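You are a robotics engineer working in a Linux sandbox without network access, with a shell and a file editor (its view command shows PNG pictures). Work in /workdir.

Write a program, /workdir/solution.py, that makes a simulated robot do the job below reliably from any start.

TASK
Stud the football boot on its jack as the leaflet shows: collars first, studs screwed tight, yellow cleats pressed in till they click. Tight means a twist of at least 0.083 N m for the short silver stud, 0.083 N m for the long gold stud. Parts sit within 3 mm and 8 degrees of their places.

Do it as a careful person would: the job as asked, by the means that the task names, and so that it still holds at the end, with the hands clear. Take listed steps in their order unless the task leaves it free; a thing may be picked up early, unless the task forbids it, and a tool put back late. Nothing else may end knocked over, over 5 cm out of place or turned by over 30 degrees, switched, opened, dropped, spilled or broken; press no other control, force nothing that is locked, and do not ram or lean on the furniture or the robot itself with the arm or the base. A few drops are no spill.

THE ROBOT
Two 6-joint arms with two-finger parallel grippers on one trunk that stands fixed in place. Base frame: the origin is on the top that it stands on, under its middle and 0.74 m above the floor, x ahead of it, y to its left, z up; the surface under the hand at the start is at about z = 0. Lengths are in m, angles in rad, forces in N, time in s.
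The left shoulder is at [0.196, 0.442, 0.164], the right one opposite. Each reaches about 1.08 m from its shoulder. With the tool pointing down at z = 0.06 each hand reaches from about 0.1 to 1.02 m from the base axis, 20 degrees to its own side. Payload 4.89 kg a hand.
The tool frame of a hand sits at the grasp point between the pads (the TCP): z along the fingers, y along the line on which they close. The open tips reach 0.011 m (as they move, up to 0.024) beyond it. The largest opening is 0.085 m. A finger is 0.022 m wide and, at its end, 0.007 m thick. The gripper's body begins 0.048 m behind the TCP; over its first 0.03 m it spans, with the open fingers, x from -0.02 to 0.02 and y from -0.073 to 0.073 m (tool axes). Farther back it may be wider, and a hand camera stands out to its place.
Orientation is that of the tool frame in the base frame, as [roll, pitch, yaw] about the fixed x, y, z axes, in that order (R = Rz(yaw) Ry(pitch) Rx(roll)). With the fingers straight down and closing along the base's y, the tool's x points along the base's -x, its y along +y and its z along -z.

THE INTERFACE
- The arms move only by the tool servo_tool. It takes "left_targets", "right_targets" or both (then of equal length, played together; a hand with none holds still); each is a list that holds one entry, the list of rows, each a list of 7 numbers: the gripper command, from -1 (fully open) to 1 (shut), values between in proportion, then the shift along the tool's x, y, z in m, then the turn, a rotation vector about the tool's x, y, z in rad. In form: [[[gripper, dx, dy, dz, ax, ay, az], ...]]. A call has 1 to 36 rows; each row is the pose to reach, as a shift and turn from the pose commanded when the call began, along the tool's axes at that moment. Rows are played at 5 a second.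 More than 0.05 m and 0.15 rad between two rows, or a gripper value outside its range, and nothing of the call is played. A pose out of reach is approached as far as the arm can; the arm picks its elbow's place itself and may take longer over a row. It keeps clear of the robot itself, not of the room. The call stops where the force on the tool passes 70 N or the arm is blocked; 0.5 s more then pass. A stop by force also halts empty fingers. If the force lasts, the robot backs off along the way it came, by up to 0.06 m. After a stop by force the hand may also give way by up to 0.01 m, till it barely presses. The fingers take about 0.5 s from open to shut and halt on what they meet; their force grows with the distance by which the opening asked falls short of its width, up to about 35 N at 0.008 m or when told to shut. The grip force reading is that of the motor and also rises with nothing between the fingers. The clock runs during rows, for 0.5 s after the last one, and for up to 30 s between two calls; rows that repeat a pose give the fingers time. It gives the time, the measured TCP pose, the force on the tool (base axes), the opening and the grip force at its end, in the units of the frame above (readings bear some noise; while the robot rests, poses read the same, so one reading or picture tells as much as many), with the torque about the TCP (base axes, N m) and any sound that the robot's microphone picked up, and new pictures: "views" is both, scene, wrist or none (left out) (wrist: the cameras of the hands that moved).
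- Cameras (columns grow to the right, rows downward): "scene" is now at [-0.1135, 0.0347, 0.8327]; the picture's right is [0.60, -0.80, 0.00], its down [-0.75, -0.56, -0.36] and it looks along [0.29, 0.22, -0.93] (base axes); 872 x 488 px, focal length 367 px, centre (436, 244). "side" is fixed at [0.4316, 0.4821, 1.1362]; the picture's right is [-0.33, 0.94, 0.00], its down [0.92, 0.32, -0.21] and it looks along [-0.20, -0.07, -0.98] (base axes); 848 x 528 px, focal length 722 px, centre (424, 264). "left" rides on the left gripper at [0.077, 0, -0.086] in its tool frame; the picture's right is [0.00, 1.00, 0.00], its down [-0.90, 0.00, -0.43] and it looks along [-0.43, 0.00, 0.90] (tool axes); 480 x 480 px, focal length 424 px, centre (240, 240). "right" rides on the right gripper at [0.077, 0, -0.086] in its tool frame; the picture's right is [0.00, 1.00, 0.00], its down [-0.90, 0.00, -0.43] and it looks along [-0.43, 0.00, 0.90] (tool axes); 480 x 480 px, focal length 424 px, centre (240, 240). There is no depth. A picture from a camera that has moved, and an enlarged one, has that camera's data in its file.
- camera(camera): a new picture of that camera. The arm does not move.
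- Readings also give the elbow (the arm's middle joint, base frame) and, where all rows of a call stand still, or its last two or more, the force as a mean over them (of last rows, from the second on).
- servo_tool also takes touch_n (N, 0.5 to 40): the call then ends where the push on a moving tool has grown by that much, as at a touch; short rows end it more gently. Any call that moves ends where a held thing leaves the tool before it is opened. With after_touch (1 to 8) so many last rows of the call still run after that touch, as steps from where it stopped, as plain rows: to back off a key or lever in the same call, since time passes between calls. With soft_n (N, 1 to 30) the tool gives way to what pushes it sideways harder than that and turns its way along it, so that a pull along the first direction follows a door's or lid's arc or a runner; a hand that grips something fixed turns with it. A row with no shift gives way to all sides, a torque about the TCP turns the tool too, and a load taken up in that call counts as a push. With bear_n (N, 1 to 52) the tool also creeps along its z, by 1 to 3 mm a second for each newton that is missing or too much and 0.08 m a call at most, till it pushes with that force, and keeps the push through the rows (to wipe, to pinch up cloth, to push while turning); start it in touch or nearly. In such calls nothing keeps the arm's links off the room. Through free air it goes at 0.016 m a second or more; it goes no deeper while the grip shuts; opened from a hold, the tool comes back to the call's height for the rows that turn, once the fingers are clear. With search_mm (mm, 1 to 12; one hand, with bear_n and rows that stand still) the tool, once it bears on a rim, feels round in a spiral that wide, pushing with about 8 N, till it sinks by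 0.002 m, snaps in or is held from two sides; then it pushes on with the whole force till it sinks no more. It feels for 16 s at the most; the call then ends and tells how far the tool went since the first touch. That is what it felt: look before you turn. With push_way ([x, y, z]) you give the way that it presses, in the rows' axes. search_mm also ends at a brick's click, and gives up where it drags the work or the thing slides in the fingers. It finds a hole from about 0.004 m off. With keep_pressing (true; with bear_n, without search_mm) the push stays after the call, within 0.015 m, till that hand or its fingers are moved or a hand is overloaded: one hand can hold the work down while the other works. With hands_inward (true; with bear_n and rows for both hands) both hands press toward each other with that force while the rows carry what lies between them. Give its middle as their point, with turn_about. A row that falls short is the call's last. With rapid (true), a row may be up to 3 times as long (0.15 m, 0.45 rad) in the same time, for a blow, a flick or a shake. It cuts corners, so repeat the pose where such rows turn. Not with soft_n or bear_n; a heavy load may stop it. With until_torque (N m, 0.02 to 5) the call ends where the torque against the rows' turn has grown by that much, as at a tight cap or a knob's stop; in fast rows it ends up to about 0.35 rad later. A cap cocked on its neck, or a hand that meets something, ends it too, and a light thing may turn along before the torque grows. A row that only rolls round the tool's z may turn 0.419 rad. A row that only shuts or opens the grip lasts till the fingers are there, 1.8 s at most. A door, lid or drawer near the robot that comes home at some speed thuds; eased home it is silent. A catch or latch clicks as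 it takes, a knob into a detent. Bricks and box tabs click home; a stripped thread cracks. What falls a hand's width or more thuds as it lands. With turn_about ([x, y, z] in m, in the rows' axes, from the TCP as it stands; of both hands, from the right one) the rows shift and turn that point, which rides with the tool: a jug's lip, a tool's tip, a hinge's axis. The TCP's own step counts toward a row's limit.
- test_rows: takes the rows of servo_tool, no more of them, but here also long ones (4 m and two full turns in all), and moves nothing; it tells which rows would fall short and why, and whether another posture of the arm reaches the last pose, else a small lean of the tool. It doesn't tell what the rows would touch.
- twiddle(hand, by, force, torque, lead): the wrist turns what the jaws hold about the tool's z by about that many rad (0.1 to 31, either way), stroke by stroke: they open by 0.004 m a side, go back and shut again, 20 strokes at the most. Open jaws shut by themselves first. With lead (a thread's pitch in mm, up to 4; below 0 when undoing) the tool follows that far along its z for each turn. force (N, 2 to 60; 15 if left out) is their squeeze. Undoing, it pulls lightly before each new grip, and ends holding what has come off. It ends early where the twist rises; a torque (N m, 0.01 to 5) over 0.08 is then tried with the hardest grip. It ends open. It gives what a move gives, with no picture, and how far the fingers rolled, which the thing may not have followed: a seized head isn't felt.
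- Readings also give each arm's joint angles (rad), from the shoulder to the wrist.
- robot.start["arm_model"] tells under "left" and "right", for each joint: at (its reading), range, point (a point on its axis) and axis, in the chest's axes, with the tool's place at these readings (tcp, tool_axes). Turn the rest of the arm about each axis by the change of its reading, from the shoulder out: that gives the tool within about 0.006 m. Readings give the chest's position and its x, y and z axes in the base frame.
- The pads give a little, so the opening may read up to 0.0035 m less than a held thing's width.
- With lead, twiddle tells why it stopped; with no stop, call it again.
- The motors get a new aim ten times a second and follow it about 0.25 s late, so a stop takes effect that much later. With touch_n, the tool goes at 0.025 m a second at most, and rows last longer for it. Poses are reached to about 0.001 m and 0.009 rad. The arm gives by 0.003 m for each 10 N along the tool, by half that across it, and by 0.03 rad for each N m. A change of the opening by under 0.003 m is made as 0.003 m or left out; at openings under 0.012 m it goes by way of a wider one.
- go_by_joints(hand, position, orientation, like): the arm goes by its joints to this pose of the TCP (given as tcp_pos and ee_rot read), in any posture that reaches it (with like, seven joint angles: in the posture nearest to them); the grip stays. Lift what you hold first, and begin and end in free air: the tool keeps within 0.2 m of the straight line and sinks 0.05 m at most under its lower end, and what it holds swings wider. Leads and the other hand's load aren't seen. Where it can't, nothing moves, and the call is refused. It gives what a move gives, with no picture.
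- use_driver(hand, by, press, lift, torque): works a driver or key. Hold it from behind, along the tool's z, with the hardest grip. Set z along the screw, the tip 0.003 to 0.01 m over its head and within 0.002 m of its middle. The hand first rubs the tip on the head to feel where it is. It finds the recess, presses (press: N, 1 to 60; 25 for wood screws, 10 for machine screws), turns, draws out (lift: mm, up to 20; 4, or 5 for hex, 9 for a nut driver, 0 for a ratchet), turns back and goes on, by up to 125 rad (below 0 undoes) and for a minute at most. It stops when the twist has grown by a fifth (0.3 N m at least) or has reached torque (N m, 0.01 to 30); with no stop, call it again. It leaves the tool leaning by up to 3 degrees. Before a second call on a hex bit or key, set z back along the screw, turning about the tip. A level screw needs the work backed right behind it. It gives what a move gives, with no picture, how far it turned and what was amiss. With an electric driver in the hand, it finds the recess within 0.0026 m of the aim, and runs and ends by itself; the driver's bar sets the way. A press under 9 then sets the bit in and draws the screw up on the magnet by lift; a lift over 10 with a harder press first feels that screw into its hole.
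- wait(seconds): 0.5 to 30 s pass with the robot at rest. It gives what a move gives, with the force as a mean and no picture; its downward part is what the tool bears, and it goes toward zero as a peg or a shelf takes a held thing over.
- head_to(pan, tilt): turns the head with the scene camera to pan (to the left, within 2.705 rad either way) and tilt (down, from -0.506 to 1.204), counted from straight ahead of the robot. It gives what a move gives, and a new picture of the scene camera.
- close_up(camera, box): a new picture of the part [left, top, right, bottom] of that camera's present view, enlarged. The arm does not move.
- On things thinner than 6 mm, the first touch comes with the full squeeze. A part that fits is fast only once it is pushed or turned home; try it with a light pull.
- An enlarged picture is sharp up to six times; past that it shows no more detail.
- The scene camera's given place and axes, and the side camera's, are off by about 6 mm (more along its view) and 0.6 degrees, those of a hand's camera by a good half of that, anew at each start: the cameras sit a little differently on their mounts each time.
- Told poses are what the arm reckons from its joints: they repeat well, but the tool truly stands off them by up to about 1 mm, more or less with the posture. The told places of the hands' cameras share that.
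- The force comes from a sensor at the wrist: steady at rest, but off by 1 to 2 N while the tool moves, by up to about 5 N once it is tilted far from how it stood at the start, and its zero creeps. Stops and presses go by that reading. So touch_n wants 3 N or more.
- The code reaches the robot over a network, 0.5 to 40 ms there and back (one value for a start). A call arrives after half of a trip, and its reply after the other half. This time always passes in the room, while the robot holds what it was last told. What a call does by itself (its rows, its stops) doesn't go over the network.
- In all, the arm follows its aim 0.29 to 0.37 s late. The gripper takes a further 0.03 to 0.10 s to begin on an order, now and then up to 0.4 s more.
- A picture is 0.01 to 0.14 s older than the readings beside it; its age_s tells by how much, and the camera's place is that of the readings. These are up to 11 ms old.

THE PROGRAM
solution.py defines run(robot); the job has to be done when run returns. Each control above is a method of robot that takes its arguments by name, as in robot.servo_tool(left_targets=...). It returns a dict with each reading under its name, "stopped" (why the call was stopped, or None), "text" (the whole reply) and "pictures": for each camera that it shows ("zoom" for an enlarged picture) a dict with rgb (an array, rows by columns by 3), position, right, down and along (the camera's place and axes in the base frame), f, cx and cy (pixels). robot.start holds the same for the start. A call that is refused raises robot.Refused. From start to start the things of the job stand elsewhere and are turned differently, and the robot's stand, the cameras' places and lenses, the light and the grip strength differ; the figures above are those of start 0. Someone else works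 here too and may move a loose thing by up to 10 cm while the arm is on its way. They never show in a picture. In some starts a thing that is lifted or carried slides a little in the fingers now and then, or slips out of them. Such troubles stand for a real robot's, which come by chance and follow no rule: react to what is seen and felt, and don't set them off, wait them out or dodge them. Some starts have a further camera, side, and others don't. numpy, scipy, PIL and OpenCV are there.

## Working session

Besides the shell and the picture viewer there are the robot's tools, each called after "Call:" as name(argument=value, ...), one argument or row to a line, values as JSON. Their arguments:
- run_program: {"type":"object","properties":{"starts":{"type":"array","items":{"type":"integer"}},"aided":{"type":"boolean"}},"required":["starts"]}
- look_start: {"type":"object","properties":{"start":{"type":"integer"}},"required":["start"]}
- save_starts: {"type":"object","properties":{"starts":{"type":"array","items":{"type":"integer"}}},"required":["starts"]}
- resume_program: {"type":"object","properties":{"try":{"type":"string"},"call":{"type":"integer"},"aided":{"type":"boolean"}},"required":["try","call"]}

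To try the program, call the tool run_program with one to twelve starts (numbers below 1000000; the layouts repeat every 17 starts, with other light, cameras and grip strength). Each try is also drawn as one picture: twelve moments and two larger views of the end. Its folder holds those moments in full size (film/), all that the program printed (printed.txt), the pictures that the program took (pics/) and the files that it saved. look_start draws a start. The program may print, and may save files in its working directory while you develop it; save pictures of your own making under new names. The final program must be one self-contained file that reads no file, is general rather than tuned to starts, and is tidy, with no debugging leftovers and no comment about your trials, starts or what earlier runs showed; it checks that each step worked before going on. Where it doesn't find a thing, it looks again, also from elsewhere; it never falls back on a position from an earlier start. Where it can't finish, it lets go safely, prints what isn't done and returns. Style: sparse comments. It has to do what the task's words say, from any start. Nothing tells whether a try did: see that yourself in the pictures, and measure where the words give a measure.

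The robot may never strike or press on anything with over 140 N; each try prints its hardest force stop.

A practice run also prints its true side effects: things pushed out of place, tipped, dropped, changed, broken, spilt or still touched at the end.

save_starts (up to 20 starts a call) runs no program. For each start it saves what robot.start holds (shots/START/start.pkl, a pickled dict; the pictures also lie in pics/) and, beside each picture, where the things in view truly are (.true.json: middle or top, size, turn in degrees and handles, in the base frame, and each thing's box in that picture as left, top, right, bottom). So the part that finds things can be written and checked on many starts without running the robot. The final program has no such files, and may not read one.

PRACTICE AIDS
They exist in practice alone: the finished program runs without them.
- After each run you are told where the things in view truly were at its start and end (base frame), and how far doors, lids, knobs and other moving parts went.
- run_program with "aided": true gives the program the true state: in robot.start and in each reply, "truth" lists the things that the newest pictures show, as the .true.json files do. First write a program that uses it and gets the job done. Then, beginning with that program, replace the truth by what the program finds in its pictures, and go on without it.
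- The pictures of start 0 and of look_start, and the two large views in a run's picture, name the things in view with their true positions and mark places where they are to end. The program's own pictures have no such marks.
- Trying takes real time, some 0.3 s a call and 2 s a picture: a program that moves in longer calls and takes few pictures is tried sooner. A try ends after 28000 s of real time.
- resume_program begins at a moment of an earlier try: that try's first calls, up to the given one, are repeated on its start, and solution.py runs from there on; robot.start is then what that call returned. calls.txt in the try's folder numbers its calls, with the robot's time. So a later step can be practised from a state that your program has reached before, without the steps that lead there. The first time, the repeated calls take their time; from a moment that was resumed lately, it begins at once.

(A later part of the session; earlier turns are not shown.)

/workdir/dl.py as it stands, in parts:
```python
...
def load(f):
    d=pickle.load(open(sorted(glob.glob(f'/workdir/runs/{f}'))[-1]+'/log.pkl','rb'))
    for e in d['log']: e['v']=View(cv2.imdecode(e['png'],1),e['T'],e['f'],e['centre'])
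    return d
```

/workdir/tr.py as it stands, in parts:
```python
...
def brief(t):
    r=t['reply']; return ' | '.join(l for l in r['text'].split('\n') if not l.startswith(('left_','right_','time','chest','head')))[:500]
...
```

```bash
cd /workdir && cat lib/j_moves.py lib/k_carry.py
```

```text
# ------------------------------------------------------ moving and looking

class Worker:
    """Both hands, and what they know of the bench."""

    def __init__(self, robot):
        self.hands, self.bench = [Hand(robot, name) for name in ('right', 'left')], None
        self.lost, self.shunned, self.trying = [], [], None

    def other(self, hand):
        return self.hands[hand is self.hands[0]]

    def blocks(self, hand, without=None):
        """What a hand has to keep clear of, with the other one parked."""
        if self.bench:
            known = self.bench.blocks(without or hand.part)
        else:
            wall = max(0.63, hand.aim[0, 3] + 0.2) / MM
            known = [*TRUNK, Block(box((100, 900), (-900, 900), (0, 270))), Block(box((wall, 999), (-900, 900), (0, 1500)))]
        return [TABLE, *known, *PARKED[self.other(hand).name]]

    def reach(self, hand, T, blocks):
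        def way(A, B):
            return route(hand.name, A, B, hand.balls(), blocks)

        if poses := way(hand.aim, T):
            return hand.move(poses)
        for via in (PARK[hand.name], *[pose((0.36, T[1, 3], 0.4), down(yaw)) for yaw in (0, 1.5, -1.5, 3)]):
            if arm_room(hand.name, [via], hand.balls(), blocks)[0] > 0.02 and (
                    last := way(via, T)) and (first := way(hand.aim, via)):
                return hand.move(first + last)
        raise Trouble('no free way')

    def park(self, hand):
        other = self.other(hand)
        if gap(hand.aim, PARK[hand.name])[0] > 0.01:
            self.reach(hand, PARK[hand.name], self.blocks(hand) + idle_blocks(other.name, other.aim))

    def travel(self, hand, T, opening=None):
        self.park(self.other(hand))
        if opening is not None and abs(opening - hand.opening) > MM:
            hand.grip(opening)
        self.reach(hand, T, self.blocks(hand))

    def effort(self, hand, tools, haste=1.0):
        """A cost for each tool pose, for the way to it and for being like one that went wrong before."""
        distance, angle = gap(hand.aim, np.array(tools))
        failures = [gap(T, np.array(tools)) for name, T in self.shunned if name == hand.name]
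        return haste * (0.6 * distance + 0.12 * angle) + sum(2.0 * (d < 0.03) * (a < 0.3) for d, a in failures)

    def wide(self, hand):
        view, other = hand.look(), self.other(hand)
        view.screens += [*arm_blocks(hand.name, hand.aim), *arm_blocks(other.name, other.aim), *TRUNK]
        return view

    def survey(self):
        """Looks the whole bench over, finds what stands on it, and gives the pictures."""
        views = []
        for hand, ys in zip(self.hands, ((-0.36, -0.1), (0.42, 0.16))):
            self.park(hand)
            for x, y, tilt in ((0.2, ys[0], 22), (0.2, ys[1], 22), (0.39, ys[1], 7), (0.39, ys[0], 7)):
                R = down(0, tilt * DEG)
                T = pose(np.array([x, y, 0.58]) - R @ MOUNT[:3, 3], R)
                self.travel(hand, T)
                if hand.mount is MOUNT:
                    hand.calibrate()
                hand.grip(OPEN)
                views.append(self.wide(hand))
                for step in (np.sign(0.3 - x) * X, -np.sign(y) * Y):
                    hand.go(shifted(T, 0.06 * step))
                    views.append(self.wide(hand))
        if self.bench is None:
            fits = [find_fixture(views[::3], *shapes) for shapes in FIXTURES]
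            if min(quality for quality, _ in fits) < 0.6:
                raise Trouble('the holder, the tray or the boot was not found')
            self.bench = Bench(*[T for _, T in fits])
        clouds = [relief(views[i], views[i + 1:i + 3]) for i in range(0, len(views), 3)]
        self.bench.others = other_things(clouds, [*TRUNK, *self.bench.fixtures])
        return [view for i, view in enumerate(views) if i % 3 != 1]

    def overlook(self, point, distance=0.26):
        """Brings a camera to where it has a clear view of a point, and gives its hand."""
        options, rim = [], point + ring(0.012, 0.003, 6)
        screens = [b for b in self.bench.blocks() if b.high[2] > point[2] + 0.02]
        for hand in self.hands:
            poses = [hand.aim]
            for yaw, tilt, far in itertools.product(range(-135, 181, 45), (25, 8, -10, 45, 60), (0, 0.14)):
                R = down(yaw * DEG, tilt * DEG)
                poses.append(pose(point - R @ (MOUNT[:3, 3] + (distance + far) * MOUNT[:3, 2]), R))
            for T in itertools.compress(poses, arm_room(hand.name, poses, hand.balls(), self.blocks(hand))[0] > 0.02):
                camera = T @ MOUNT
                ray = point - camera[:3, 3]
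                u, v, depth = ray @ camera[:3, :3]
                if 0.7 < depth / distance < 1.7 and abs(u) < 0.4 * depth and -0.4 < v / depth < 0.02:
                    hidden = np.any([b.hides(rim, camera[:3, 3]) for b in screens], 0).mean()
                    cost = 4 * hidden + (norm(ray[:2]) / ray[2]) ** 2 + 2 * depth + 0.1 * (T is not hand.aim)
                    options.append((cost + self.effort(hand, [T])[0], hand, T))
        if not options:
            raise Trouble('a place is out of sight')
        _, hand, T = min(options, key=lambda option: option[0])
        if T is not hand.aim:
            self.travel(hand, T)
        return hand

    def inspect(self, spot):
        hand = self.overlook(spot)
        view = hand.zoom(spot, 0.035)
        view.screens += self.bench.blocks()
        part = self.bench.identify(view, spot)
        known = part and any(norm(p.middle() - part.middle()) < 7 * MM for p in self.bench.parts)
        if part and not known and part.kind in self.bench.missing():
            self.bench.parts.append(part)
            note('found', part.kind.name[:7], part.middle() / MM, 'lean', np.arccos(part.T[2, 2]) / DEG, bool(part.seat))
        else:
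            self.bench.blanks.append(spot)

    def hunt(self, views, most):
        """Inspects the likeliest spots in these pictures till no part is missing."""
        bench = self.bench
        spots = bench.spots(views)
        for _ in range(most):
            here = self.hands[0].aim if gap(self.hands[0].aim, PARK['right'])[0] > 0.01 else self.hands[1].aim
            spots = [(s, p, kinds) for s, p, kinds in spots if set(kinds) & set(bench.missing())
                     and all(norm(part.middle() - p) > 0.013 for part in bench.parts)]
            if not spots:
                break
            spot = max(spots, key=lambda s: min(s[0], 0.9) * 0.5 ** sum(norm(b - s[1]) < 0.01 for b in bench.blanks)
                       / (1 + norm((s[1] - here[:3, 3])[:2])))[1]
            spots = [s for s in spots if norm(s[1] - spot) > 0.008]
            try:
                self.inspect(spot)
            except Trouble:
                bench.blanks.append(spot)


# ---------------------------------------------------------------- carrying

class Carrier(Worker):
    def goals(self, seats, part):
        return [Goal(T, T[2, 3], seat) for seat in seats if part.kind in seat.kinds and self.bench.vacant(seat, part)
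                for T in seat.poses()]

    def best_goal(self, hand, grasp, width, goals, blocks):
        tools = np.array([goal.T @ grasp for goal in goals])
        tools[:, 2, 3] += release_pose(goals[0], grasp, width + PLAY)[1]
        costs = way_costs(hand.name, tools, width + PLAY, blocks) + self.effort(hand, tools, 0.5)
        costs += [goal.cost for goal in goals]
        return costs.min(), goals[costs.argmin()]

    def plan(self, part, goals, limit=np.inf, tilts=TILTS, jaws=None):
        """The easiest way to take a part such that it can be put at one of the goals; None if there is none."""
        floor, options, plans = self.bench.floor(part), [], []
        blocks = {hand: self.blocks(hand, part) for hand in self.hands}
        for jaw in (part.kind.jaws if jaws is None else jaws) if goals else ():
            width, found = np.ptp(part.kind.shape.corners @ jaw), holds(part, floor, jaw, goals[0], tilts)
            tools = np.array([part.T @ grasp for _, grasp in found])
            for hand in self.hands if found else ():
                costs = way_costs(hand.name, tools, width + PLAY, blocks[hand])
                if costs.min() < np.inf:
                    costs += view_costs(tools, part.middle(), blocks[hand]) + self.effort(hand, tools)
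                    options += [Plan(cost + own, hand, grasp, width) for cost, (own, grasp) in zip(costs, found)]
        for plan in sorted(options, key=lambda plan: plan.cost)[:80]:
            if plan.cost >= limit or plans and (len(plans) > 3 or plan.cost > plans[0].cost):
                break
            cost = plan.cost + self.best_goal(plan.hand, plan.grasp, plan.width, goals, blocks[plan.hand])[0]
            plans += [plan._replace(cost=cost)] * int(cost < limit)
        return min(plans, key=lambda plan: plan.cost, default=None)

    def places(self, part, R, onward):
        """Free places to lay a part in this attitude, from which it is easily taken on to one of the onward goals."""
        bench, kind = self.bench, part.kind
        grid = np.r_[-0.2, -0.15, -0.065:0.07:0.043, 0.15, 0.2]
        points = bench.below(apply(bench.holder, np.array([(x, y, 0.02) for x in grid for y in grid])))
        balls = np.c_[points + 0.03 * Z, np.full(len(points), 0.026)][:, None].repeat(PAD_BALLS + 1, 1)
        free = (room(bench.blocks(part), balls)[0] > 0) & (points[:, 0] > 0.12) & (points[:, 2] < 0.02)
        free &= [all(norm(seat.T[:3, 3] - p) > 0.015 for seat in bench.stands) for p in points]
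        laid = [(kind.laid(turn(yaw * DEG * Z) @ R, p), p[2]) for p in points[free] for yaw in range(0, 360, 30)]
        poses, costs = np.array([T for T, _ in laid]), np.full(len(laid), np.inf)
        for hand in self.hands if laid and onward else ():
            blocks, level = self.blocks(hand, part), abs(kind.jaws @ R[2])
            for jaw in kind.jaws[level < level.min() + 0.01][::5 if kind is COLLAR and R[2, 2] > 0.99 else 1]:
                width = np.ptp(kind.shape.corners @ jaw)
                found = holds(Part(kind, poses[0]), laid[0][1], jaw, onward[0], TILTS)
                for own, grasp in sorted(found, key=lambda hold: hold[0])[:3]:
                    own += self.best_goal(hand, grasp, width, onward, blocks)[0]
                    if own < np.inf:
                        costs = np.minimum(costs, own + way_costs(hand.name, poses @ grasp, width + PLAY, blocks))
        return [Goal(*laid[i], None, costs[i] - costs.min()) for i in costs.argsort()[:40] if costs[i] < np.inf]

    def forget(self, part):
        """Has a part looked for anew."""
        self.bench.parts.remove(part)
        self.lost.append(part.middle())

    def recheck(self, hand, part):
        """Measures a part anew in a close picture."""
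        view = hand.zoom(part.middle(), 0.03)
        view.screens += self.bench.blocks(part)
        spins = (0,) if part.kind is COLLAR else range(-30, 30, 10) if part.seat and part.kind in STUDS else (0, -8, 8)
        poses = [pose(part.T[:3, 3], turn(spin * DEG * Z) @ part.T[:3, :3]) for spin in spins]
        lean = 0.15 if part.kind is COLLAR else 0.04
        quality, T = locate(part.kind.shape, poses, view, 0.005, [2 * MM, 2 * MM, 0, lean, lean, 0.1])
        note('recheck', part.kind.name[:7], quality, (T[:3, 3] - part.T[:3, 3]) / MM, gap(T, part.T)[1] / DEG)
        astray = part.seat and (gap(T, part.seat.T)[0] > 3 * MM or T[2, 2] < 0.98)
        if astray or not Part(part.kind, T).shows(view):
            self.forget(part)
            raise Trouble(f'a {part.kind.name} is not where it should be')
        part.T = T

    def pick(self, part, goals, **ways):
        """Takes a part up; gives the hand that holds it, or None if no grasp suits the goals."""
        plan = self.plan(part, goals, **ways)
        for _ in range(4):
            if plan is None:
                return None
            hand, before = plan.hand, back(part.T @ plan.grasp, STANDOFF)
            self.trying = (hand.name, part.T @ plan.grasp)
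            self.travel(hand, before, plan.width + PLAY)
            self.trying = None
            self.recheck(hand, part)
            plan = self.plan(part, goals, **ways)
            if plan and plan.hand is hand and np.dot(gap(before, back(part.T @ plan.grasp, STANDOFF)), (1, 0.05)) < 0.03:
                break
        else:
            raise Trouble('no steady grasp')
        tool = part.T @ plan.grasp
        self.travel(hand, back(tool, STANDOFF), plan.width + PLAY)
        self.trying = (hand.name, tool)
        if hand.feel(tool, 0.018):
            if gap(hand.at(), tool)[0] > 3 * MM:
                hand.go(back(hand.aim, STANDOFF))
                raise Trouble('the fingers met something')
            hand.go(shifted(hand.aim, MM * Z))
        hand.clasp(plan.width)
        note('pick', hand.name, 'cost', plan.cost, 'tilt', np.arcsin(tool[2, 0]) / DEG, 'w', plan.width / MM, hand.width() / MM, hand.read('ft_force'))
        if hand.empty():
            hand.grip(plan.width + PLAY)
            hand.go(back(hand.aim, STANDOFF))
            raise Trouble('the fingers shut on nothing')
        hand.part, hand.hold, hand.source = part, inverse(hand.at()) @ part.T, Goal(part.T, self.bench.floor(part), part.seat, 0)
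        hand.hold[1, 3], part.seat, self.trying = inverse(plan.grasp)[1, 3], None, None
        hand.go(shifted(hand.aim, RISE * Z), 6 * MM)
        return hand

    def check_hold(self, hand, view):
        """Measures how the part sits in the fingers, but for its distance from the camera."""
        part, tool = hand.part, hand.at()
        held, shape, fits = tool @ hand.hold, part.kind.shape, []
        middle = apply(held, part.kind.middle)
        near, ray = view.around(middle, 0.028, 0.2 * MM), unit(middle - view.eye)
        across = unit(np.cross(tool[:3, 1], ray))
        axes = np.c_[across, np.cross(ray, across), ray]
        for spin, slide in itertools.product((0, -15, 15, 30) if part.kind in STUDS else (0,), (0, -2, 2, -4, 4)):
            T = shifted(held, slide * MM * across) @ pose(R=turn(spin * DEG * Z))
            T = refine([(shape, near)], T, [MM, 0.5 * MM, 0, 0.03, 0.08, 0.03], axes, (8, 5, 3, 2))
            fits.append((match(shape, T, near) - np.dot(gap(T @ pose(R=turn(-spin * DEG * Z)), held), (10, 0.1)), T))
        part.T = max(fits, key=lambda fit: fit[0])[1]
        hold = inverse(tool) @ part.T
        note('hold', match(shape, part.T, near), (hold - hand.hold)[:3, 3] / MM, turn_of(hold[:3, :3] @ hand.hold[:3, :3].T) / DEG, hand.width() / MM)
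        hand.hold = hold

    def find_seat(self, hand, seat, view):
        """How far a seat is from where it was taken to be, across the line of sight."""
        view.screens.append(Block(hand.part.kind.shape.corners, hand.part.T))
        quality, T = locate(seat.mark, [seat.T], view, 0.004, [2 * MM, 2 * MM, 0, 0, 0, 0])
        shift, ray = T[:3, 3] - seat.T[:3, 3], unit(T[:3, 3] - view.eye)
        note('seat', quality, (shift - shift @ ray * ray) / MM)
        return (shift - shift @ ray * ray) * (quality > 0.5)

    def aim(self, hand, goals):
        """Brings the held part near the best goal; gives that, the tool's pose for it and how far this is raised."""
        part, opening = hand.part, hand.width() + PLAY
        for _ in range(3):
            cost, goal = self.best_goal(hand, inverse(hand.hold), hand.width(), goals, self.blocks(hand))
            if cost == np.inf:
                break
            first, lift = release_pose(goal, inverse(hand.hold), opening)
            self.trying = (hand.name, first)
            self.travel(hand, back(shifted(first, RISE * Z), STANDOFF))
            if goal.seat is None:
                return goal, first, lift
            seat = goal.seat.below or goal.seat
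            view = hand.zoom([seat.T[:3, 3], apply(hand.aim @ hand.hold, part.kind.middle)], 0.025)
            self.check_hold(hand, view)
            shift = self.find_seat(hand, seat, view)
            spins = [shifted(goal.T, shift) @ pose(R=turn(spin * DEG * Z)) for spin in range(-40, 41, 2)
                     if spin == 0 or part.kind is not CLEAT]
            goal = goal._replace(T=min(spins, key=lambda T: gap(T, part.T)[1]), floor=goal.floor + shift[2])
            tool, lift = release_pose(goal, inverse(hand.hold), opening)
            if gap(tool, first)[1] < 0.1:
                return goal, tool, lift
        raise Trouble('no room to put the part')

    def lower(self, hand, tool, depth):
        """Lowers a part this deep into its seat; where it bears on the rim, tries again a little aside."""
        for T in probes(tool):
            above = shifted(T, (depth + 2.5 * MM) * Z)
            hand.go(above, 0.02)
            idle = hand.read('ft_force')
            hand.go(shifted(T, max(depth - 3.5 * MM, -0.5 * MM) * Z), 3 * MM)
            note('probe', (T - tool)[:3, 3] / MM, hand.read('ft_force') - idle, (hand.at() - hand.aim)[:3, 3] / MM)
            if (hand.read('ft_force') - idle)[2] < 4:
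                return T
            hand.go(above)
        raise Trouble('a part does not go into its seat')

    def release(self, hand, goal):
        part = hand.part
        part.T, part.seat, hand.part = goal.T, goal.seat, None
        hand.play([hand.aim] * 3, [hand.width() + PLAY] * 3)
        hand.go(back(hand.aim, STANDOFF), 0.015)
        return part

    def put(self, hand, goals):
        """Puts the held part at one of the goals, and looks that it is there."""
        goal, tool, lift = self.aim(hand, goals)
        if goal.seat:
            hand.go(shifted(self.lower(hand, tool, hand.part.kind.depth - lift), -0.5 * MM * Z), 3 * MM)
        else:
            hand.go(shifted(tool, RISE * Z), 0.02)
            hand.feel(tool)
        note('put', 'lift', lift / MM, (hand.at() - tool)[:3, 3] / MM, hand.read('ft_force'), 'tilt', np.arcsin(tool[2, 0]) / DEG, goal.T[:3, 3] / MM)
        part = self.release(hand, goal)
        if goal.seat:
            self.recheck(hand, part)
        else:
            self.forget(part)
        self.trying = None
```

```bash
cd /workdir && cat lib/l_job.py lib/x_dev.py lib/x_t1.py off.py tr.py zs.py dl.py
```

```text
# ----------------------------------------------------------------- the job

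AWKWARD = 8


class Job(Carrier):
    def search(self):
        """Looks for missing parts: where they were last, round there, and then everywhere."""
        while self.lost and self.bench.missing():
            spot = self.bench.below(self.lost.pop()) + 6 * MM * Z
            self.inspect(spot)
            if self.bench.missing():
                self.hunt([self.wide(self.overlook(spot, 0.36))], 4)
        if self.bench.missing():
            self.hunt(self.survey(), 30)

    def move_on(self, parts, seats):
        """Takes the handiest of some loose parts to a seat, or else lays one such that this can be done next."""
        plans = [(self.plan(part, self.goals(seats, part), AWKWARD), part) for part in parts if not part.stages()]
        plans = [(plan.cost, part) for plan, part in plans if plan]
        part = min(plans, key=lambda plan: plan[0])[1] if plans else parts[0]
        goals = self.goals(seats, part)
        note('---', part.kind.name, part.middle() / MM, 'direct' if plans else 'relay', len(part.stages()))
        for R in part.stages():
            goals = self.places(part, R, goals)
        hand = self.pick(part, goals, limit=AWKWARD + 1)
        if not hand:
            goals = self.places(part, part.T[:3, :3], goals)
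            hand = (self.pick(part, goals) or self.pick(part, goals, jaws=rough_jaws(part, 180))
                    or self.pick(part, goals, jaws=rough_jaws(part, 15)))
        if not hand:
            self.bench.parts.sort(key=lambda other: other is part)
            raise Trouble(f'a {part.kind.name} is out of reach')
        self.put(hand, goals)

    def fit(self, seats):
        """Takes a stud or a cleat from the holder and fits it in one of these seats."""
        kind = seats[0].kinds[0]
        ways = dict(tilts=[0], jaws=kind.jaws[1::2])
        plans = [(self.plan(part, self.goals(seats, part), **ways), part) for part in self.bench.parts
                 if part.kind is kind and part.seat in self.bench.stands]
        part = min(plans, key=lambda plan: plan[0].cost if plan[0] else np.inf)[1]
        note('=== fit', kind.name)
        hand = self.pick(part, self.goals(seats, part), **ways)
        if not hand:
            raise Trouble(f'a {kind.name} is out of reach')
        (self.press if kind is CLEAT else self.screw)(hand, self.goals(seats, part))

    def screw(self, hand, goals):
        goal, tool, _ = self.aim(hand, goals)
        upright = turn(np.cross(tool[:3, 2], -Z)) @ tool[:3, :3]
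        tip = -hand.part.kind.depth * Z
        tool = pose(apply(goal.T, tip) - upright @ apply(hand.hold, tip), upright)
        rolls = np.arange(-350, 351, 10) * DEG
        stuck = arm_room(hand.name, [tool @ pose(R=turn(a * Z)) for a in rolls], gripper_balls(0.02), self.blocks(hand))[0] < MM
        low, high = rolls[stuck & (rolls < 0)].max() + 15 * DEG, rolls[stuck & (rolls > 0)].min() - 15 * DEG
        stroke = (high - low - 0.8) // (60 * DEG) * 60 * DEG
        note('rolls', low / DEG, high / DEG, stroke / DEG)
        def log(tag): note(tag, 'z', (hand.at() - tool)[:3, 3] / MM, 'F', hand.read('ft_force') - idle, 'T', (hand.read('ft_torque')[2] - zero) * 1000, 'w', hand.width() / MM, str(hand.reading['stopped'])[:40], *[l for l in hand.reading['text'].split('\n') if 'sound' in l or 'hear' in l])
        for T in probes(tool)[:5]:
            hand.go(shifted(T, RISE * Z), 0.02)
            idle, zero = hand.read('ft_force'), hand.read('ft_torque')[2]
            for z in (8, 7, 6, 5, 4, 3, 2):
                hand.go(shifted(T, z * MM * Z), 3 * MM); log('down%d' % z)
                if (hand.read('ft_force') - idle)[2] > 6:
                    break
            hand.roll(low); log('back')
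            hand.roll(stroke); log('first')
            here = hand.aim
            hand.play([shifted(here, 3.5 * MM * Z)] * 3); log('pull')
            if (hand.read('ft_force') - idle)[2] < -2.5:
                break
        else:
            raise Trouble('a stud does not take')
        hand.play([shifted(here, 1.5 * MM * Z)] * 2)
        part, hand.part = hand.part, None
        part.T, part.seat = goal.T, goal.seat
        start = pose([*goal.T[:2, 3], hand.aim[2, 3]], upright @ turn(low * Z))
        for k in range(int(50 / stroke)):
            start = shifted(start, -0.8 * MM * stroke / (2 * np.pi) * Z)
            hand.grip(0.02)
            hand.roll(-stroke)
            hand.go(start)
            zero = hand.read('ft_torque')[2]
            hand.clasp(0.013); log('clasp')
            stopped = hand.roll(stroke, until_torque=0.06); log('stroke%d' % k)
            if stopped:
                break
        for k in range(8):
            hand.play([hand.aim @ pose(R=turn(0.1 * Z))] * 4); log('tight')
            if hand.width() > 0.0142:
                break
        hand.grip(0.021); log('open')
        hand.go(back(hand.aim, STANDOFF), 0.015)
        self.trying = None
        self.recheck(hand, part)

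    def press(self, hand, goals):
        goal, tool, _ = self.aim(hand, goals)
        def log(tag): note(tag, 'z', (hand.at() - tool)[:3, 3] / MM, 'F', hand.read('ft_force') - idle, 'w', hand.width() / MM, str(hand.reading['stopped'])[:40], *[l for l in hand.reading['text'].split('\n') if not l.startswith(('left_', 'right_', 'time', 'chest', 'head'))])
        hand.go(shifted(tool, 9 * MM * Z), 0.02)
        idle = hand.read('ft_force')
        for z in range(7, -5, -1):
            hand.play([shifted(tool, z * MM * Z)] * 3); log('down%d' % z)
            if (hand.read('ft_force') - idle)[2] > 8:
                break
        hand.play([shifted(hand.aim, 2 * MM * Z)] * 3)
        part = self.release(hand, goal)
        hand.zoom(part.middle(), 0.03)
        hand.grip(0)
        tool = pose(goal.T[:3, 3] + (12 * MM + tip_of(0)) * Z, tool[:3, :3])
        hand.go(shifted(tool, 8 * MM * Z), 0.02)
        for z in np.arange(6, -16, -1.5):
            hand.play([shifted(tool, z * MM * Z)] * 3); log('push%.0f' % z)
            if (hand.read('ft_force') - idle)[2] > 48:
                break
        hand.play([shifted(tool, 8 * MM * Z)] * 3)
        hand.go(back(hand.aim, STANDOFF), 0.015)
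        hand.grip(0.03)
        self.trying = None
        self.recheck(hand, part)

    def step(self):
        """Does the next thing; tells whether there was any."""
        bench = self.bench
        loose = [part for part in bench.parts if part.seat is None]
        unfitted = [seat for seat in bench.seats if not bench.on(seat)]
        if holding := [hand for hand in self.hands if hand.part]:
            self.put(holding[0], [holding[0].source])
        elif bench.missing():
            self.search()
        elif lying := [part for part in loose if part.kind is not COLLAR]:
            self.move_on(lying, bench.stands)
        elif loose:
            self.move_on(loose, bench.seats)
        elif unfitted:
            self.fit([seat for seat in unfitted if seat.kinds == unfitted[0].kinds])
        else:
            return False
        return True

    def recover(self):
        if self.trying:
            self.shunned.append(self.trying)
        self.trying = None
        for hand in self.hands:
            if hand.part and hand.empty():
                self.bench.parts.remove(hand.part)
                self.lost.append(apply(hand.at() @ hand.hold, hand.part.kind.middle))
                hand.part = None

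import pickle, time, os, sys
np.set_printoptions(precision=4, suppress=True, linewidth=200)
LOG = []; TAG = ['']; LAST_REPLY = [None]; CALLS = [0]; TRACE = []
class Spy:
    def __init__(self, robot): self._r = robot; self.start = robot.start; self.Refused = robot.Refused
    def __getattr__(self, k):
        f = getattr(self._r, k)
        def g(**a):
            CALLS[0] += 1; LAST_REPLY[0] = r = f(**a)
            TRACE.append(dict(n=CALLS[0], name=k, args=a, reply={q: v for q, v in r.items() if q not in ('pictures', 'truth')}, tag=TAG[0])); return r
        return g
_init = Hand.__init__
def init(self, robot, name): _init(self, robot if isinstance(robot, Spy) else Spy(robot), name)
Hand.__init__ = init
_look = Hand.look
def look(self, box=None):
    v = _look(self, box)
    LOG.append(dict(tag=TAG[0], hand=self.name, png=cv2.imencode('.png', v.rgb)[1], T=v.T, f=v.f, centre=v.centre, tool=self.at(), mount=self.mount,
                    opening=self.width(), box=box, t=self.reading['time'], call=CALLS[0], truth=LAST_REPLY[0].get('truth'), view=v))
    return v
Hand.look = look
def dump(**k):
    pickle.dump(dict(log=[{**e, 'view': None, 'screens': [b.__dict__ for b in e['view'].screens] if e['box'] is not None else []} for e in LOG], trace=TRACE, **k), open('log.pkl', 'wb'))
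_play = Hand.play
def play(self, poses, openings=None, **o):
    start = self.aim; n = len(TRACE)
    r = _play(self, poses, openings, **o)
    TRACE[n].update(start=start, poses=poses, result=r, hand=self.name)
    return r
Hand.play = play

def note(*a):
    line = ' '.join(x if isinstance(x, str) else np.array2string(np.round(x, 1), separator=',').replace(' ', '') if isinstance(x, np.ndarray) else '%.2f' % x if isinstance(x, float) else str(x) for x in a)
    with open('notes.txt', 'a') as f: f.write('%d %s\n' % (CALLS[0], line))
class Pk(pickle.Pickler):
    def persistent_id(self, o):
        if isinstance(o, Spy): return 'ROBOT'
        return NAMES.get(id(o))
class Uk(pickle.Unpickler):
    def persistent_load(self, k): return self.robot if k == 'ROBOT' else GLOBALS[k]
GLOBALS = globals()
NAMES = {id(v): k for k, v in list(GLOBALS.items()) if isinstance(v, (Kind, Outline, Solid)) or k == 'MOUNT' or isinstance(v, type) and v.__module__ == Hand.__module__}
def save(job, label=''):
    keep = [h.reading for h in job.hands]
    for h in job.hands: h.reading = {k: v for k, v in h.reading.items() if k not in ('pictures', 'truth')}
    with open('state_%d.pkl' % CALLS[0], 'wb') as f: Pk(f).dump(job)
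    note('STATE', label, 't', float(max(h.reading['time'] for h in job.hands)))
def restore(robot, run, call):
    u = Uk(open('/workdir/runs/%s/state_%d.pkl' % (run, call), 'rb')); u.robot = Spy(robot); CALLS[0] = call
    return u.load()
def truth(job, word=''):
    return [(x['centre'], x['yaw'], x['tilt']) for x in LAST_REPLY[0].get('truth', []) if word in x['name']]

import traceback
def run(robot):
    job = Job(robot); bad = 0
    try:
        job.hunt(job.survey(), 40)
        for _ in range(90):
            save(job)
            try:
                if not job.step(): break
            except Trouble as e:
                note('TROUBLE', str(e)[:90]); job.recover(); bad += 1
                if bad > 12: break
    except Exception:
        traceback.print_exc()
    print('troubles', bad, 'calls', CALLS[0]); dump()
import sys,pickle,time,mk
open('/workdir/my/cur.py','w').write(mk.lib()+open('/workdir/lib/x_dev.py').read())
sys.path.insert(0,'/workdir/my')
import cur
from cur import *
cur.note=lambda *a:None
class NoRobot:
    start={}; Refused=KeyError
def state(run,call): return restore(NoRobot(),run,call)
def names(job,hand):
    b=job.bench; N={id(TABLE):'table'}
    for n,L in (('trunk',TRUNK),('fix',b.fixtures),('other',b.others),('parked',PARKED[job.other(hand).name])):
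        for i,x in enumerate(L): N[id(x)]=f'{n}{i}'
    return N
def why(job,hand,T,opening,part=None):
    N=names(job,hand); tool=gripper_balls(opening); q=joints(hand.name,[T])
    if joint_room(q)[0]<0: return 'joint '+str(q[0].round(1))
    B=arm_balls(hand.name,q,tool)[0]; out=[]
    for k in job.blocks(hand,part):
        d=k.distance(B[:,:3])-B[:,3]
        if d.min()<.0035: out.append('%s:b%d:%.0f'%(N.get(id(k),'part'),d.argmin(),d.min()/MM))
    own=arm_room(hand.name,[T],tool,[])[0][0]
    return ' '.join(out)+(' own%.0f'%(own/MM) if own<.004 else '')
from dl import *
import sys
def brief(t):
    r=t['reply']; return ' | '.join(l for l in r['text'].split('\n') if not l.startswith(('left_','right_','time','chest','head')))[:500]
if __name__=='__main__':
  for s in (0,9,12,14):
    d=load(f'018_start{s}')
    for t in d['trace']:
        if t.get('result'):
            h=t['hand']; q=np.array(t['reply'][h+'_joint angles']); T=t['poses'][-1]
            print(s,t['n'],h,len(t['poses']),brief(t)); print('   from',t['start'][:3,3],joints(h,[t['start']])[0].round(2),'\n   to',T[:3,3],joints(h,[T])[0].round(2),'\n   at',t['reply'][h+'_tcp_pos'],q.round(2), joints(h,[pose(t['reply'][h+'_tcp_pos'],Rotation.from_euler('xyz',t['reply'][h+'_ee_rot']).as_matrix())])[0].round(2))
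from dl import *
import sys
def shots(run,calls,out='a.png',cols=4,scale=.7):
    d=load(run); ims=[]
    for c in calls:
        e=min(d['log'],key=lambda e:abs(e['call']-c)); im=e['v'].rgb.copy(); cv2.putText(im,str(e['call']),(5,25),0,.8,(255,255,0),2); ims.append(im)
    return ims
if __name__=='__main__':
    ims=[]
    for a in sys.argv[1:]:
        r,c=a.split(':'); ims+=shots(r,map(int,c.split(',')))
    sheet(ims,'a.png',min(len(ims),5),.62 if len(ims)>4 else .8)
import pickle,cv2,numpy as np,glob
np.set_printoptions(precision=4,suppress=True,linewidth=200)
def data(f):
    d=pickle.load(open(f if f.endswith('pkl') else glob.glob(f'/workdir/runs/{f}')[-1]+'/log.pkl','rb'))
    for e in d['log']:
        if 'pic' in e and e['pic']['rgb'].ndim<3: e['pic']['rgb']=cv2.imdecode(e['pic']['rgb'],1)
    return d
def sheet(ims,out,cols,scale=1.0):
    h=max(i.shape[0] for i in ims);w=max(i.shape[1] for i in ims);g=[]
    for i in ims:
        c=np.zeros((h,w,3),np.uint8);c[:i.shape[0],:i.shape[1]]=i[:,:,::-1] if i.ndim==3 else i[:,:,None]
        g.append(cv2.resize(c,None,fx=scale,fy=scale,interpolation=cv2.INTER_AREA))
    while len(g)%cols: g.append(np.zeros_like(g[0]))
    cv2.imwrite('/workdir/my/'+out,np.vstack([np.hstack(g[k:k+cols]) for k in range(0,len(g),cols)]))
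import mk
open('/workdir/my/cur.py','w').write(mk.lib())
import sys; sys.path.insert(0,'/workdir/my')
from cur import *
NOM=pose((0.077,0,-0.086),np.array([[0,1,0],[-np.cos(.4445),0,-np.sin(.4445)],[-np.sin(.4445),0,np.cos(.4445)]]).T)
def view(e,mount=NOM,local=False):
    c=e['pic']; return View(c['rgb'],mount if local else e['tool']@mount,c['f'],(c['cx']-.5,c['cy']-.5))
def draw(v,items,k=1):
    im=cv2.resize(v.rgb,None,fx=k,fy=k,interpolation=cv2.INTER_CUBIC).copy()
    for it in items:
        sh,T=it[:2]
        for p in drawn(sh,T,v)[1]: cv2.circle(im,tuple(np.rint((p+.5)*k-.5).astype(int).tolist()),0 if k<2 else 1,it[2] if len(it)>2 else (0,255,0),-1)
    return im
def load(f):
    d=pickle.load(open(sorted(glob.glob(f'/workdir/runs/{f}'))[-1]+'/log.pkl','rb'))
    for e in d['log']: e['v']=View(cv2.imdecode(e['png'],1),e['T'],e['f'],e['centre'])
    return d
```

```bash
cd /workdir && cat > an1.py <<'E'
from tr import *
import sys
for s in sys.argv[1:]:
    d=load(s)
    for t in d['trace']:
        r=t['reply']
        if r.get('stopped') and 'touch' not in r['stopped'] and 'torque' not in r['stopped']:
            h=t.get('hand','?')
            print(s,t['n'],h,len(t.get('poses',[])),brief(t)[:300])
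E
python3 an1.py 021_start7 021_start0 021_start4 021_start10; grep -n "TROUBLE\|---\|===" runs/021_start7/notes.txt | head -60; cat runs/021_start7/printed.txt | head
```

```text
021_start7 192 right 4 right joints allow a turn about the tool's z of: [0.873, -5.061] | stopped in row 4 (right hand): the held thing left the tool; the commanded pose is now the measured one
021_start7 285 right 6 right joints allow a turn about the tool's z of: [0.698, -5.236] | stopped in row 3 (right hand): the held thing left the tool; the commanded pose is now the measured one
021_start7 484 right 14 right joints allow a turn about the tool's z of: [2.618, -3.491] | stops so far: 1, the hardest at 250 N | stopped in row 5 (right hand): the force on the tool passed its limit at 250 N (the readings are from after the stop); the commanded pose is now the measured one
021_start0 283 right 12 right joints allow a turn about the tool's z of: [2.967, -3.142] | stops so far: 1, the hardest at 90 N | stopped in row 12 (right hand): the force on the tool passed its limit at 90 N (the readings are from after the stop); the commanded pose is now the measured one
021_start0 325 right 5 right joints allow a turn about the tool's z of: [4.189, -1.745] | stops so far: 1, the hardest at 90 N | stopped in row 5 (right hand): the force on the tool changed by as much as was asked; the commanded pose now lies on the row's line, as far along as the tool got
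021_start0 334 right 2 right joints allow a turn about the tool's z of: [2.269, -3.665] | the right forearm leant on something, up to 45 N | hardest press of base, trunk or arm so far: 36 N | stops so far: 2, the hardest at 90 N | stopped in row 2 (right hand): the arm was blocked; the commanded pose is now the measured o
021_start0 528 left 4 left joints allow a turn about the tool's z of: [5.236, -0.698] | hardest press of base, trunk or arm so far: 36 N | stops so far: 2, the hardest at 90 N | stopped in row 4 (left hand): the force on the tool changed by as much as was asked; the commanded pose now lies on the row's line, as far along
021_start0 845 left 12 left joints allow a turn about the tool's z of: [4.189, -1.745] | hardest press of base, trunk or arm so far: 36 N | stops so far: 2, the hardest at 90 N | stopped in row 5 (left hand): the held thing left the tool; the commanded pose is now the measured one
021_start0 846 left 4 left joints allow a turn about the tool's z of: [4.189, -1.92] | hardest press of base, trunk or arm so far: 36 N | stops so far: 2, the hardest at 90 N | stopped in row 3 (left hand): the held thing left the tool; the commanded pose is now the measured one
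021_start4 107 right 38 right joints allow a turn about the tool's z of: [1.745, -4.189] | heard: thud | stopped in row 12 (right hand): the held thing left the tool; the commanded pose is now the measured one
021_start4 322 right 4 right joints allow a turn about the tool's z of: [4.189, -1.745] | stopped in row 4 (right hand): the force on the tool changed by as much as was asked; the commanded pose now lies on the row's line, as far along as the tool got
021_start4 468 left 4 left joints allow a turn about the tool's z of: [5.236, -0.698] | stopped in row 4 (left hand): the force on the tool changed by as much as was asked; the commanded pose now lies on the row's line, as far along as the tool got
021_start4 618 ? 0 left joints allow a turn about the tool's z of: [1.571, -4.363] | stopped in row 5 (left hand): the held thing left the tool; the commanded pose is now the measured one
021_start4 619 left 4 left joints allow a turn about the tool's z of: [1.396, -4.538] | stopped in row 3 (left hand): the held thing left the tool; the commanded pose is now the measured one
16:107 --- long gold stud [123.6,-153.8,6.4] direct 0
25:123 --- short silver stud [422.7,-422.8,6.5] direct 0
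34:139 --- short silver stud [214.2,13.5,6.5] relay 0
41:153 --- short silver stud [363.7,-218.,22.5] direct 0
50:168 --- short silver stud [210.6,-115.3,6.5] relay 0
57:182 --- short silver stud [494.2,-302.8,6.5] direct 0
62:192 TROUBLE stopped in row 4 (right hand): the held thing left the tool; the commanded pose is now the
68:490 --- yellow cleat [300.8,-113.1,4.2] relay 0
75:505 --- yellow cleat [407.2,-175.9,20.2] direct 0
84:520 --- yellow cleat [466.5,-203.3,4.3] relay 0
91:534 --- yellow cleat [407.4,-304.3,20.3] direct 0
100:551 --- long gold stud [546.1,-271.3,6.4] relay 0
107:566 --- long gold stud [407.9,-304.2,22.4] direct 0
116:581 --- short silver stud [187.1,-343.3,6.5] relay 0
117:582 TROUBLE the arm fell short
119:582 --- short silver stud [187.1,-343.3,6.5] relay 0
120:583 TROUBLE the arm fell short
122:583 --- short silver stud [187.1,-343.3,6.5] relay 0
123:584 TROUBLE the arm fell short
125:584 --- short silver stud [187.1,-343.3,6.5] relay 0
126:585 TROUBLE the arm fell short
128:585 --- short silver stud [187.1,-343.3,6.5] relay 0
129:586 TROUBLE the arm fell short
131:586 --- short silver stud [187.1,-343.3,6.5] relay 0
132:587 TROUBLE the arm fell short
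134:587 --- short silver stud [187.1,-343.3,6.5] relay 0
135:588 TROUBLE the arm fell short
137:588 --- short silver stud [187.1,-343.3,6.5] relay 0
138:589 TROUBLE the arm fell short
140:589 --- short silver stud [187.1,-343.3,6.5] relay 0
141:590 TROUBLE the arm fell short
143:590 --- short silver stud [187.1,-343.3,6.5] relay 0
144:591 TROUBLE the arm fell short
146:591 --- short silver stud [187.1,-343.3,6.5] relay 0
147:592 TROUBLE the arm fell short
149:592 --- short silver stud [187.1,-343.3,6.5] relay 0
150:593 TROUBLE the arm fell short
troubles 13 calls 593
```

```bash
cd /workdir && grep -n "tight\|stroke[0-9]*\|pull\|first\|back\|rolls\|open\|=== \|TROUBLE" runs/021_start4/notes.txt | cut -c1-150 | awk 'NR>20' | head -150
```

```text
289:597 stroke3 z [-0.1,-1.1,10.2] F [-6.1,-0.7,9.8] T 20.00 w 0.00 None
291:604 stroke4 z [-0.8,-0.8,9.8] F [-5.2,-1.9,9.5] T 30.00 w 0.00 None
293:611 stroke5 z [-0.6,-1.,9.4] F [-5.2,-1.8,9.6] T 20.00 w 0.00 None
295:618 stroke6 z [0.2,-0.4,9.] F [-0.5,-0.5,0.9] T -10.00 w 0.00 stopped in row 5 (left hand): the held t
296:619 tight z [0.1,-0.4,9.] F [-1.,-0.5,-0.3] T -10.00 w 0.00 stopped in row 3 (left hand): the held t
297:620 tight z [0.1,-0.4,9.] F [-0.6,-0.5,-0.2] T -10.00 w 0.00 None
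298:621 tight z [0.1,-0.4,9.] F [-1.2,-0.3,-0.3] T 0.00 w 0.00 None
299:622 tight z [0.,-0.4,9.] F [-0.6,-0.2,-0.3] T 0.00 w 0.00 None
300:623 tight z [0.,-0.4,9.] F [-0.8,-0.8,-0.3] T 0.00 w 0.00 None
301:624 tight z [0.,-0.5,9.] F [-0.7,-0.4,-0.2] T -10.00 w 0.00 None
302:625 tight z [0.,-0.5,9.] F [-1.2,-0.3,-0.1] T 0.00 w 0.00 None
303:626 tight z [0.,-0.5,9.] F [-0.7,-0.2,0.1] T 0.00 w 0.00 None
304:627 open z [0.,-0.5,9.] F [-0.9,0.,0.] T 0.00 w 20.90 None
307:629 === fit short silver stud
312:638 rolls -285.00 35.00 240.00
320:648 back z [0.2,0.6,-0.2] F [0.2,-0.4,-0.8] T -10.00 w 14.40 None
321:650 first z [0.2,0.1,-0.7] F [0.5,0.2,-3.6] T 10.00 w 14.40 None
322:651 pull z [0.3,-0.1,-1.1] F [0.9,-0.9,-12.7] T 20.00 w 14.00 None
324:659 stroke0 z [0.5,0.4,0.9] F [3.3,3.5,-1.1] T 0.00 w 12.80 None
326:666 stroke1 z [0.3,0.1,3.8] F [0.1,-0.8,-4.6] T 0.00 w 12.80 None
328:673 stroke2 z [0.2,0.2,3.9] F [0.1,-0.7,-0.6] T -10.00 w 12.80 None
330:680 stroke3 z [0.1,-0.1,2.9] F [0.4,0.1,-2.2] T 10.00 w 12.80 None
332:687 stroke4 z [0.3,0.,2.8] F [0.4,0.3,-0.5] T -10.00 w 12.80 None
334:694 stroke5 z [0.2,-0.1,2.8] F [0.5,0.1,-0.8] T -10.00 w 12.80 None
336:701 stroke6 z [0.3,0.,1.9] F [-0.4,-0.4,-0.1] T 10.00 w 12.80 None
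338:708 stroke7 z [0.3,0.,1.7] F [-0.2,-1.4,-0.1] T -60.00 w 12.80 stopped in row 4 (left hand): the torque
339:709 tight z [0.3,0.,1.7] F [0.5,-0.4,-0.1] T 50.00 w 12.80 None
340:710 tight z [0.3,0.,1.7] F [0.5,0.,-0.2] T 60.00 w 12.80 None
341:711 tight z [0.3,0.,1.7] F [0.3,-0.3,-0.3] T 80.00 w 12.80 None
342:712 tight z [0.3,0.,1.7] F [0.9,-0.8,-0.6] T 90.00 w 13.10 None
343:713 tight z [0.3,0.,1.7] F [0.,-0.5,-0.2] T 100.00 w 13.10 None
344:714 tight z [0.3,0.,1.7] F [0.4,-0.7,-0.9] T 130.00 w 13.10 None
345:715 tight z [0.4,0.,1.7] F [-0.6,0.3,-0.2] T 120.00 w 13.70 None
346:716 tight z [0.4,0.,1.6] F [0.5,-0.3,-0.4] T 110.00 w 14.00 None
347:717 open z [0.4,0.,1.6] F [0.5,-0.3,-0.1] T 10.00 w 21.60 None
350:719 === fit short silver stud
355:728 rolls -215.00 105.00 240.00
361:736 back z [0.8,-0.2,6.8] F [-1.2,0.,11.7] T -20.00 w 12.80 None
362:738 first z [0.6,-0.4,6.9] F [1.,-0.7,10.6] T 20.00 w 12.80 None
363:739 pull z [0.7,-0.,6.9] F [-0.4,-1.3,4.2] T -20.00 w 12.80 None
364:740 TROUBLE the arm fell short
372:748 === fit short silver stud
377:757 rolls -265.00 65.00 240.00
383:765 back z [0.2,-0.4,6.5] F [0.7,0.8,9.1] T -30.00 w 12.80 None
384:767 first z [0.2,-0.6,6.7] F [1.3,-1.6,8.3] T -10.00 w 12.80 None
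385:768 pull z [-0.6,-0.2,6.7] F [1.,-0.3,2.3] T -10.00 w 12.80 None
393:778 back z [1.5,1.,2.4] F [3.6,1.4,-0.1] T -250.00 w 14.40 None
394:780 first z [1.2,3.,1.8] F [-0.4,6.3,1.2] T -20.00 w 14.40 None
395:781 pull z [1.1,3.,1.8] F [4.2,5.2,-9.] T -20.00 w 14.40 None
397:789 stroke0 z [1.4,3.9,3.1] F [3.5,16.8,2.3] T -30.00 w 12.80 None
399:796 stroke1 z [0.7,2.3,3.4] F [5.7,6.2,0.6] T 10.00 w 14.80 None
401:803 stroke2 z [0.7,2.6,3.6] F [4.3,10.1,0.8] T 10.00 w 14.80 None
403:810 stroke3 z [0.8,2.7,2.8] F [5.1,6.7,-0.2] T 30.00 w 14.80 None
405:817 stroke4 z [1.,2.9,2.3] F [6.1,9.5,0.6] T 30.00 w 14.80 None
407:824 stroke5 z [1.,2.7,1.4] F [6.1,9.7,0.5] T 10.00 w 14.80 None
409:831 stroke6 z [1.3,3.5,1.5] F [3.5,13.5,1.6] T 20.00 w 12.80 None
411:838 stroke7 z [1.,2.4,0.8] F [5.4,10.,0.5] T 10.00 w 12.80 None
413:844 stroke8 z [0.,0.5,0.6] F [0.3,-1.3,-0.1] T -100.00 w 12.80 stopped in row 5 (left hand): the torque
414:845 tight z [-0.2,0.6,0.6] F [-0.8,0.7,0.3] T 50.00 w 12.80 None
415:846 tight z [-0.3,0.7,0.6] F [0.,0.2,0.3] T 60.00 w 12.80 None
416:847 tight z [-0.4,0.8,0.6] F [-0.4,0.,0.4] T 60.00 w 12.80 None
417:848 tight z [-0.5,0.9,0.6] F [-3.8,0.,0.4] T 100.00 w 13.10 None
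418:849 tight z [-0.5,1.3,0.5] F [-4.2,1.3,2.] T 140.00 w 13.10 None
419:850 tight z [-0.5,1.5,0.5] F [-4.2,1.,0.8] T 150.00 w 13.70 None
420:851 tight z [-0.1,1.8,0.5] F [-1.,3.2,0.7] T 110.00 w 14.00 None
421:852 tight z [-0.5,1.6,0.4] F [-2.,3.2,0.8] T 120.00 w 14.40 None
422:853 open z [0.6,0.8,0.5] F [-0.1,0.7,0.1] T 0.00 w 20.90 None
425:855 === fit short silver stud
430:864 rolls -105.00 215.00 240.00
436:871 back z [0.4,0.,6.5] F [-0.2,2.1,11.8] T -20.00 w 12.80 None
437:873 first z [0.8,-0.6,6.8] F [1.,-1.1,11.1] T 0.00 w 12.80 None
438:874 pull z [-0.2,0.2,6.6] F [0.,-0.1,3.2] T 10.00 w 12.80 None
446:883 back z [-1.5,-0.5,2.6] F [0.3,-1.2,2.5] T -30.00 w 14.40 None
447:885 first z [-1.6,0.4,2.2] F [-0.1,2.6,1.3] T 0.00 w 14.40 None
448:886 pull z [-1.7,0.4,2.2] F [1.1,2.,-5.9] T 10.00 w 14.00 None
450:894 stroke0 z [-1.4,0.2,2.3] F [-3.3,2.,1.1] T 10.00 w 12.80 None
452:901 stroke1 z [-1.,0.6,4.] F [-3.9,2.6,1.3] T -10.00 w 12.80 None
454:908 stroke2 z [-1.,0.7,3.3] F [-3.,1.,0.2] T -10.00 w 12.80 None
456:915 stroke3 z [-1.1,0.6,3.1] F [-3.4,2.3,1.2] T 0.00 w 12.80 None
458:922 stroke4 z [-1.,0.8,2.6] F [-3.,2.5,1.3] T 0.00 w 12.80 None
460:929 stroke5 z [-1.3,0.7,2.] F [-3.,2.8,1.3] T 10.00 w 12.80 None
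462:936 stroke6 z [-1.1,0.7,1.3] F [-3.6,2.6,1.4] T 10.00 w 12.80 None
464:943 stroke7 z [-1.5,0.4,0.6] F [-0.3,-0.6,0.4] T -90.00 w 12.80 stopped in row 4 (left hand): the torque
465:944 tight z [-1.4,0.4,0.6] F [-0.3,-1.1,0.] T 40.00 w 12.80 None
466:945 tight z [-1.4,0.4,0.6] F [-0.1,-0.8,0.1] T 60.00 w 12.80 None
467:946 tight z [-1.3,0.4,0.6] F [-0.6,0.1,1.2] T 70.00 w 13.10 None
468:947 tight z [-1.2,0.4,0.6] F [-0.7,0.4,1.1] T 90.00 w 13.10 None
469:948 tight z [-1.2,0.4,0.6] F [0.2,-1.,0.2] T 90.00 w 13.10 None
470:949 tight z [-1.,0.5,0.6] F [0.4,-1.1,0.1] T 100.00 w 13.70 None
471:950 tight z [-1.,0.3,0.6] F [0.,-1.,0.5] T 100.00 w 14.00 None
472:951 tight z [-1.,0.4,0.6] F [0.,-1.2,0.2] T 100.00 w 14.40 None
473:952 open z [-2.,0.2,0.6] F [-0.3,-0.9,0.6] T 0.00 w 20.90 None
476:954 === fit long gold stud
481:963 rolls -315.00 5.00 240.00
489:973 back z [-0.7,0.6,-1.1] F [4.1,1.3,-2.7] T -210.00 w 14.00 None
490:975 first z [-0.5,-0.4,-1.6] F [2.4,-3.2,-5.7] T -20.00 w 12.80 None
491:976 pull z [-0.5,-0.5,-1.6] F [4.7,-4.2,-13.9] T -20.00 w 12.80 None
493:984 stroke0 z [-0.6,-0.6,0.8] F [2.8,-2.8,-0.2] T 20.00 w 12.80 None
495:991 stroke1 z [-0.7,-0.7,4.8] F [4.9,-2.2,-0.4] T -10.00 w 12.80 None
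497:998 stroke2 z [-0.6,-0.6,4.3] F [4.5,-2.5,-0.4] T 10.00 w 12.80 None
499:1005 stroke3 z [-0.7,-0.8,3.6] F [3.9,-1.7,-0.5] T 10.00 w 12.80 None
501:1011 stroke4 z [0.1,0.6,3.7] F [0.5,0.2,0.2] T -10.00 w 12.80 stopped in row 7 (left hand): the torque
502:1012 tight z [0.1,0.5,3.6] F [0.,0.,-0.7] T 10.00 w 12.80 None
503:1013 tight z [0.2,0.4,3.6] F [0.2,0.3,-0.4] T 0.00 w 12.80 None
504:1014 tight z [0.2,0.4,3.6] F [-0.1,-0.4,-0.2] T -10.00 w 12.80 None
505:1015 tight z [0.2,0.3,3.6] F [0.,0.,0.1] T 0.00 w 12.80 None
506:1016 tight z [0.2,0.2,3.6] F [0.2,-0.4,-0.5] T 20.00 w 12.80 None
507:1017 tight z [0.2,0.1,3.6] F [0.4,-0.1,-0.2] T -10.00 w 12.80 None
508:1018 tight z [0.2,0.1,3.6] F [0.,-2.8,-0.1] T 10.00 w 12.80 None
509:1019 tight z [0.2,0.1,3.5] F [0.3,-2.6,0.1] T 20.00 w 12.80 None
510:1020 open z [-0.,0.8,3.5] F [0.1,1.1,0.] T 0.00 w 21.60 None
513:1022 === fit long gold stud
518:1031 rolls -145.00 185.00 240.00
525:1039 back z [0.,-0.2,5.7] F [-2.5,0.9,12.4] T -40.00 w 12.80 None
526:1041 first z [0.8,-0.1,5.7] F [0.9,-2.4,11.1] T 10.00 w 12.80 None
527:1042 pull z [0.2,-0.,6.] F [-0.7,-0.4,2.5] T -10.00 w 12.80 None
535:1051 back z [-1.3,0.2,2.2] F [1.8,-0.6,-1.] T -190.00 w 14.40 None
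536:1053 first z [-2.3,0.7,1.8] F [-3.8,3.,0.9] T -20.00 w 12.80 None
537:1054 pull z [-2.3,0.7,1.9] F [-1.5,2.3,-9.8] T -20.00 w 12.80 None
539:1062 stroke0 z [-2.2,2.9,2.4] F [-4.9,8.5,-0.3] T -20.00 w 12.80 None
541:1069 stroke1 z [-2.2,2.7,2.1] F [-4.3,9.4,2.] T -20.00 w 12.80 None
543:1076 stroke2 z [-2.2,2.5,1.1] F [-7.,8.8,-0.4] T -10.00 w 12.80 None
545:1083 stroke3 z [-2.1,2.5,0.9] F [-5.,9.5,1.7] T 0.00 w 12.80 None
547:1090 stroke4 z [-2.3,2.6,0.2] F [-5.4,8.9,-0.1] T 10.00 w 12.80 None
549:1097 stroke5 z [-2.1,2.6,-0.7] F [-3.6,9.8,-0.6] T 0.00 w 12.80 None
551:1103 stroke6 z [-1.8,-0.8,-0.1] F [1.1,0.7,-0.2] T -10.00 w 12.80 stopped in row 3 (left hand): the torque
552:1104 tight z [-1.9,-0.9,-0.1] F [-0.7,-0.3,-0.3] T 0.00 w 12.80 None
553:1105 tight z [-2.1,-0.9,-0.2] F [-0.6,0.2,-0.1] T -10.00 w 12.80 None
554:1106 tight z [-2.3,-1.,-0.2] F [-1.5,-0.2,-0.7] T 0.00 w 12.80 None
555:1107 tight z [-2.1,-1.1,-0.1] F [-4.,0.2,0.] T 20.00 w 12.80 None
556:1108 tight z [-2.4,-1.1,-0.1] F [-4.2,0.6,0.2] T 10.00 w 12.80 None
557:1109 tight z [-2.5,-1.1,-0.2] F [-4.1,0.4,0.7] T 30.00 w 12.80 None
558:1110 tight z [-3.,-1.,0.] F [-4.2,0.1,0.3] T 30.00 w 12.80 None
559:1111 tight z [-3.1,-0.9,0.] F [-3.4,0.4,0.4] T 20.00 w 12.80 None
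560:1112 open z [-1.8,-0.8,-0.1] F [0.8,-0.1,-0.2] T 10.00 w 21.60 None
563:1114 === fit yellow cleat
595:1160 === fit yellow cleat
```

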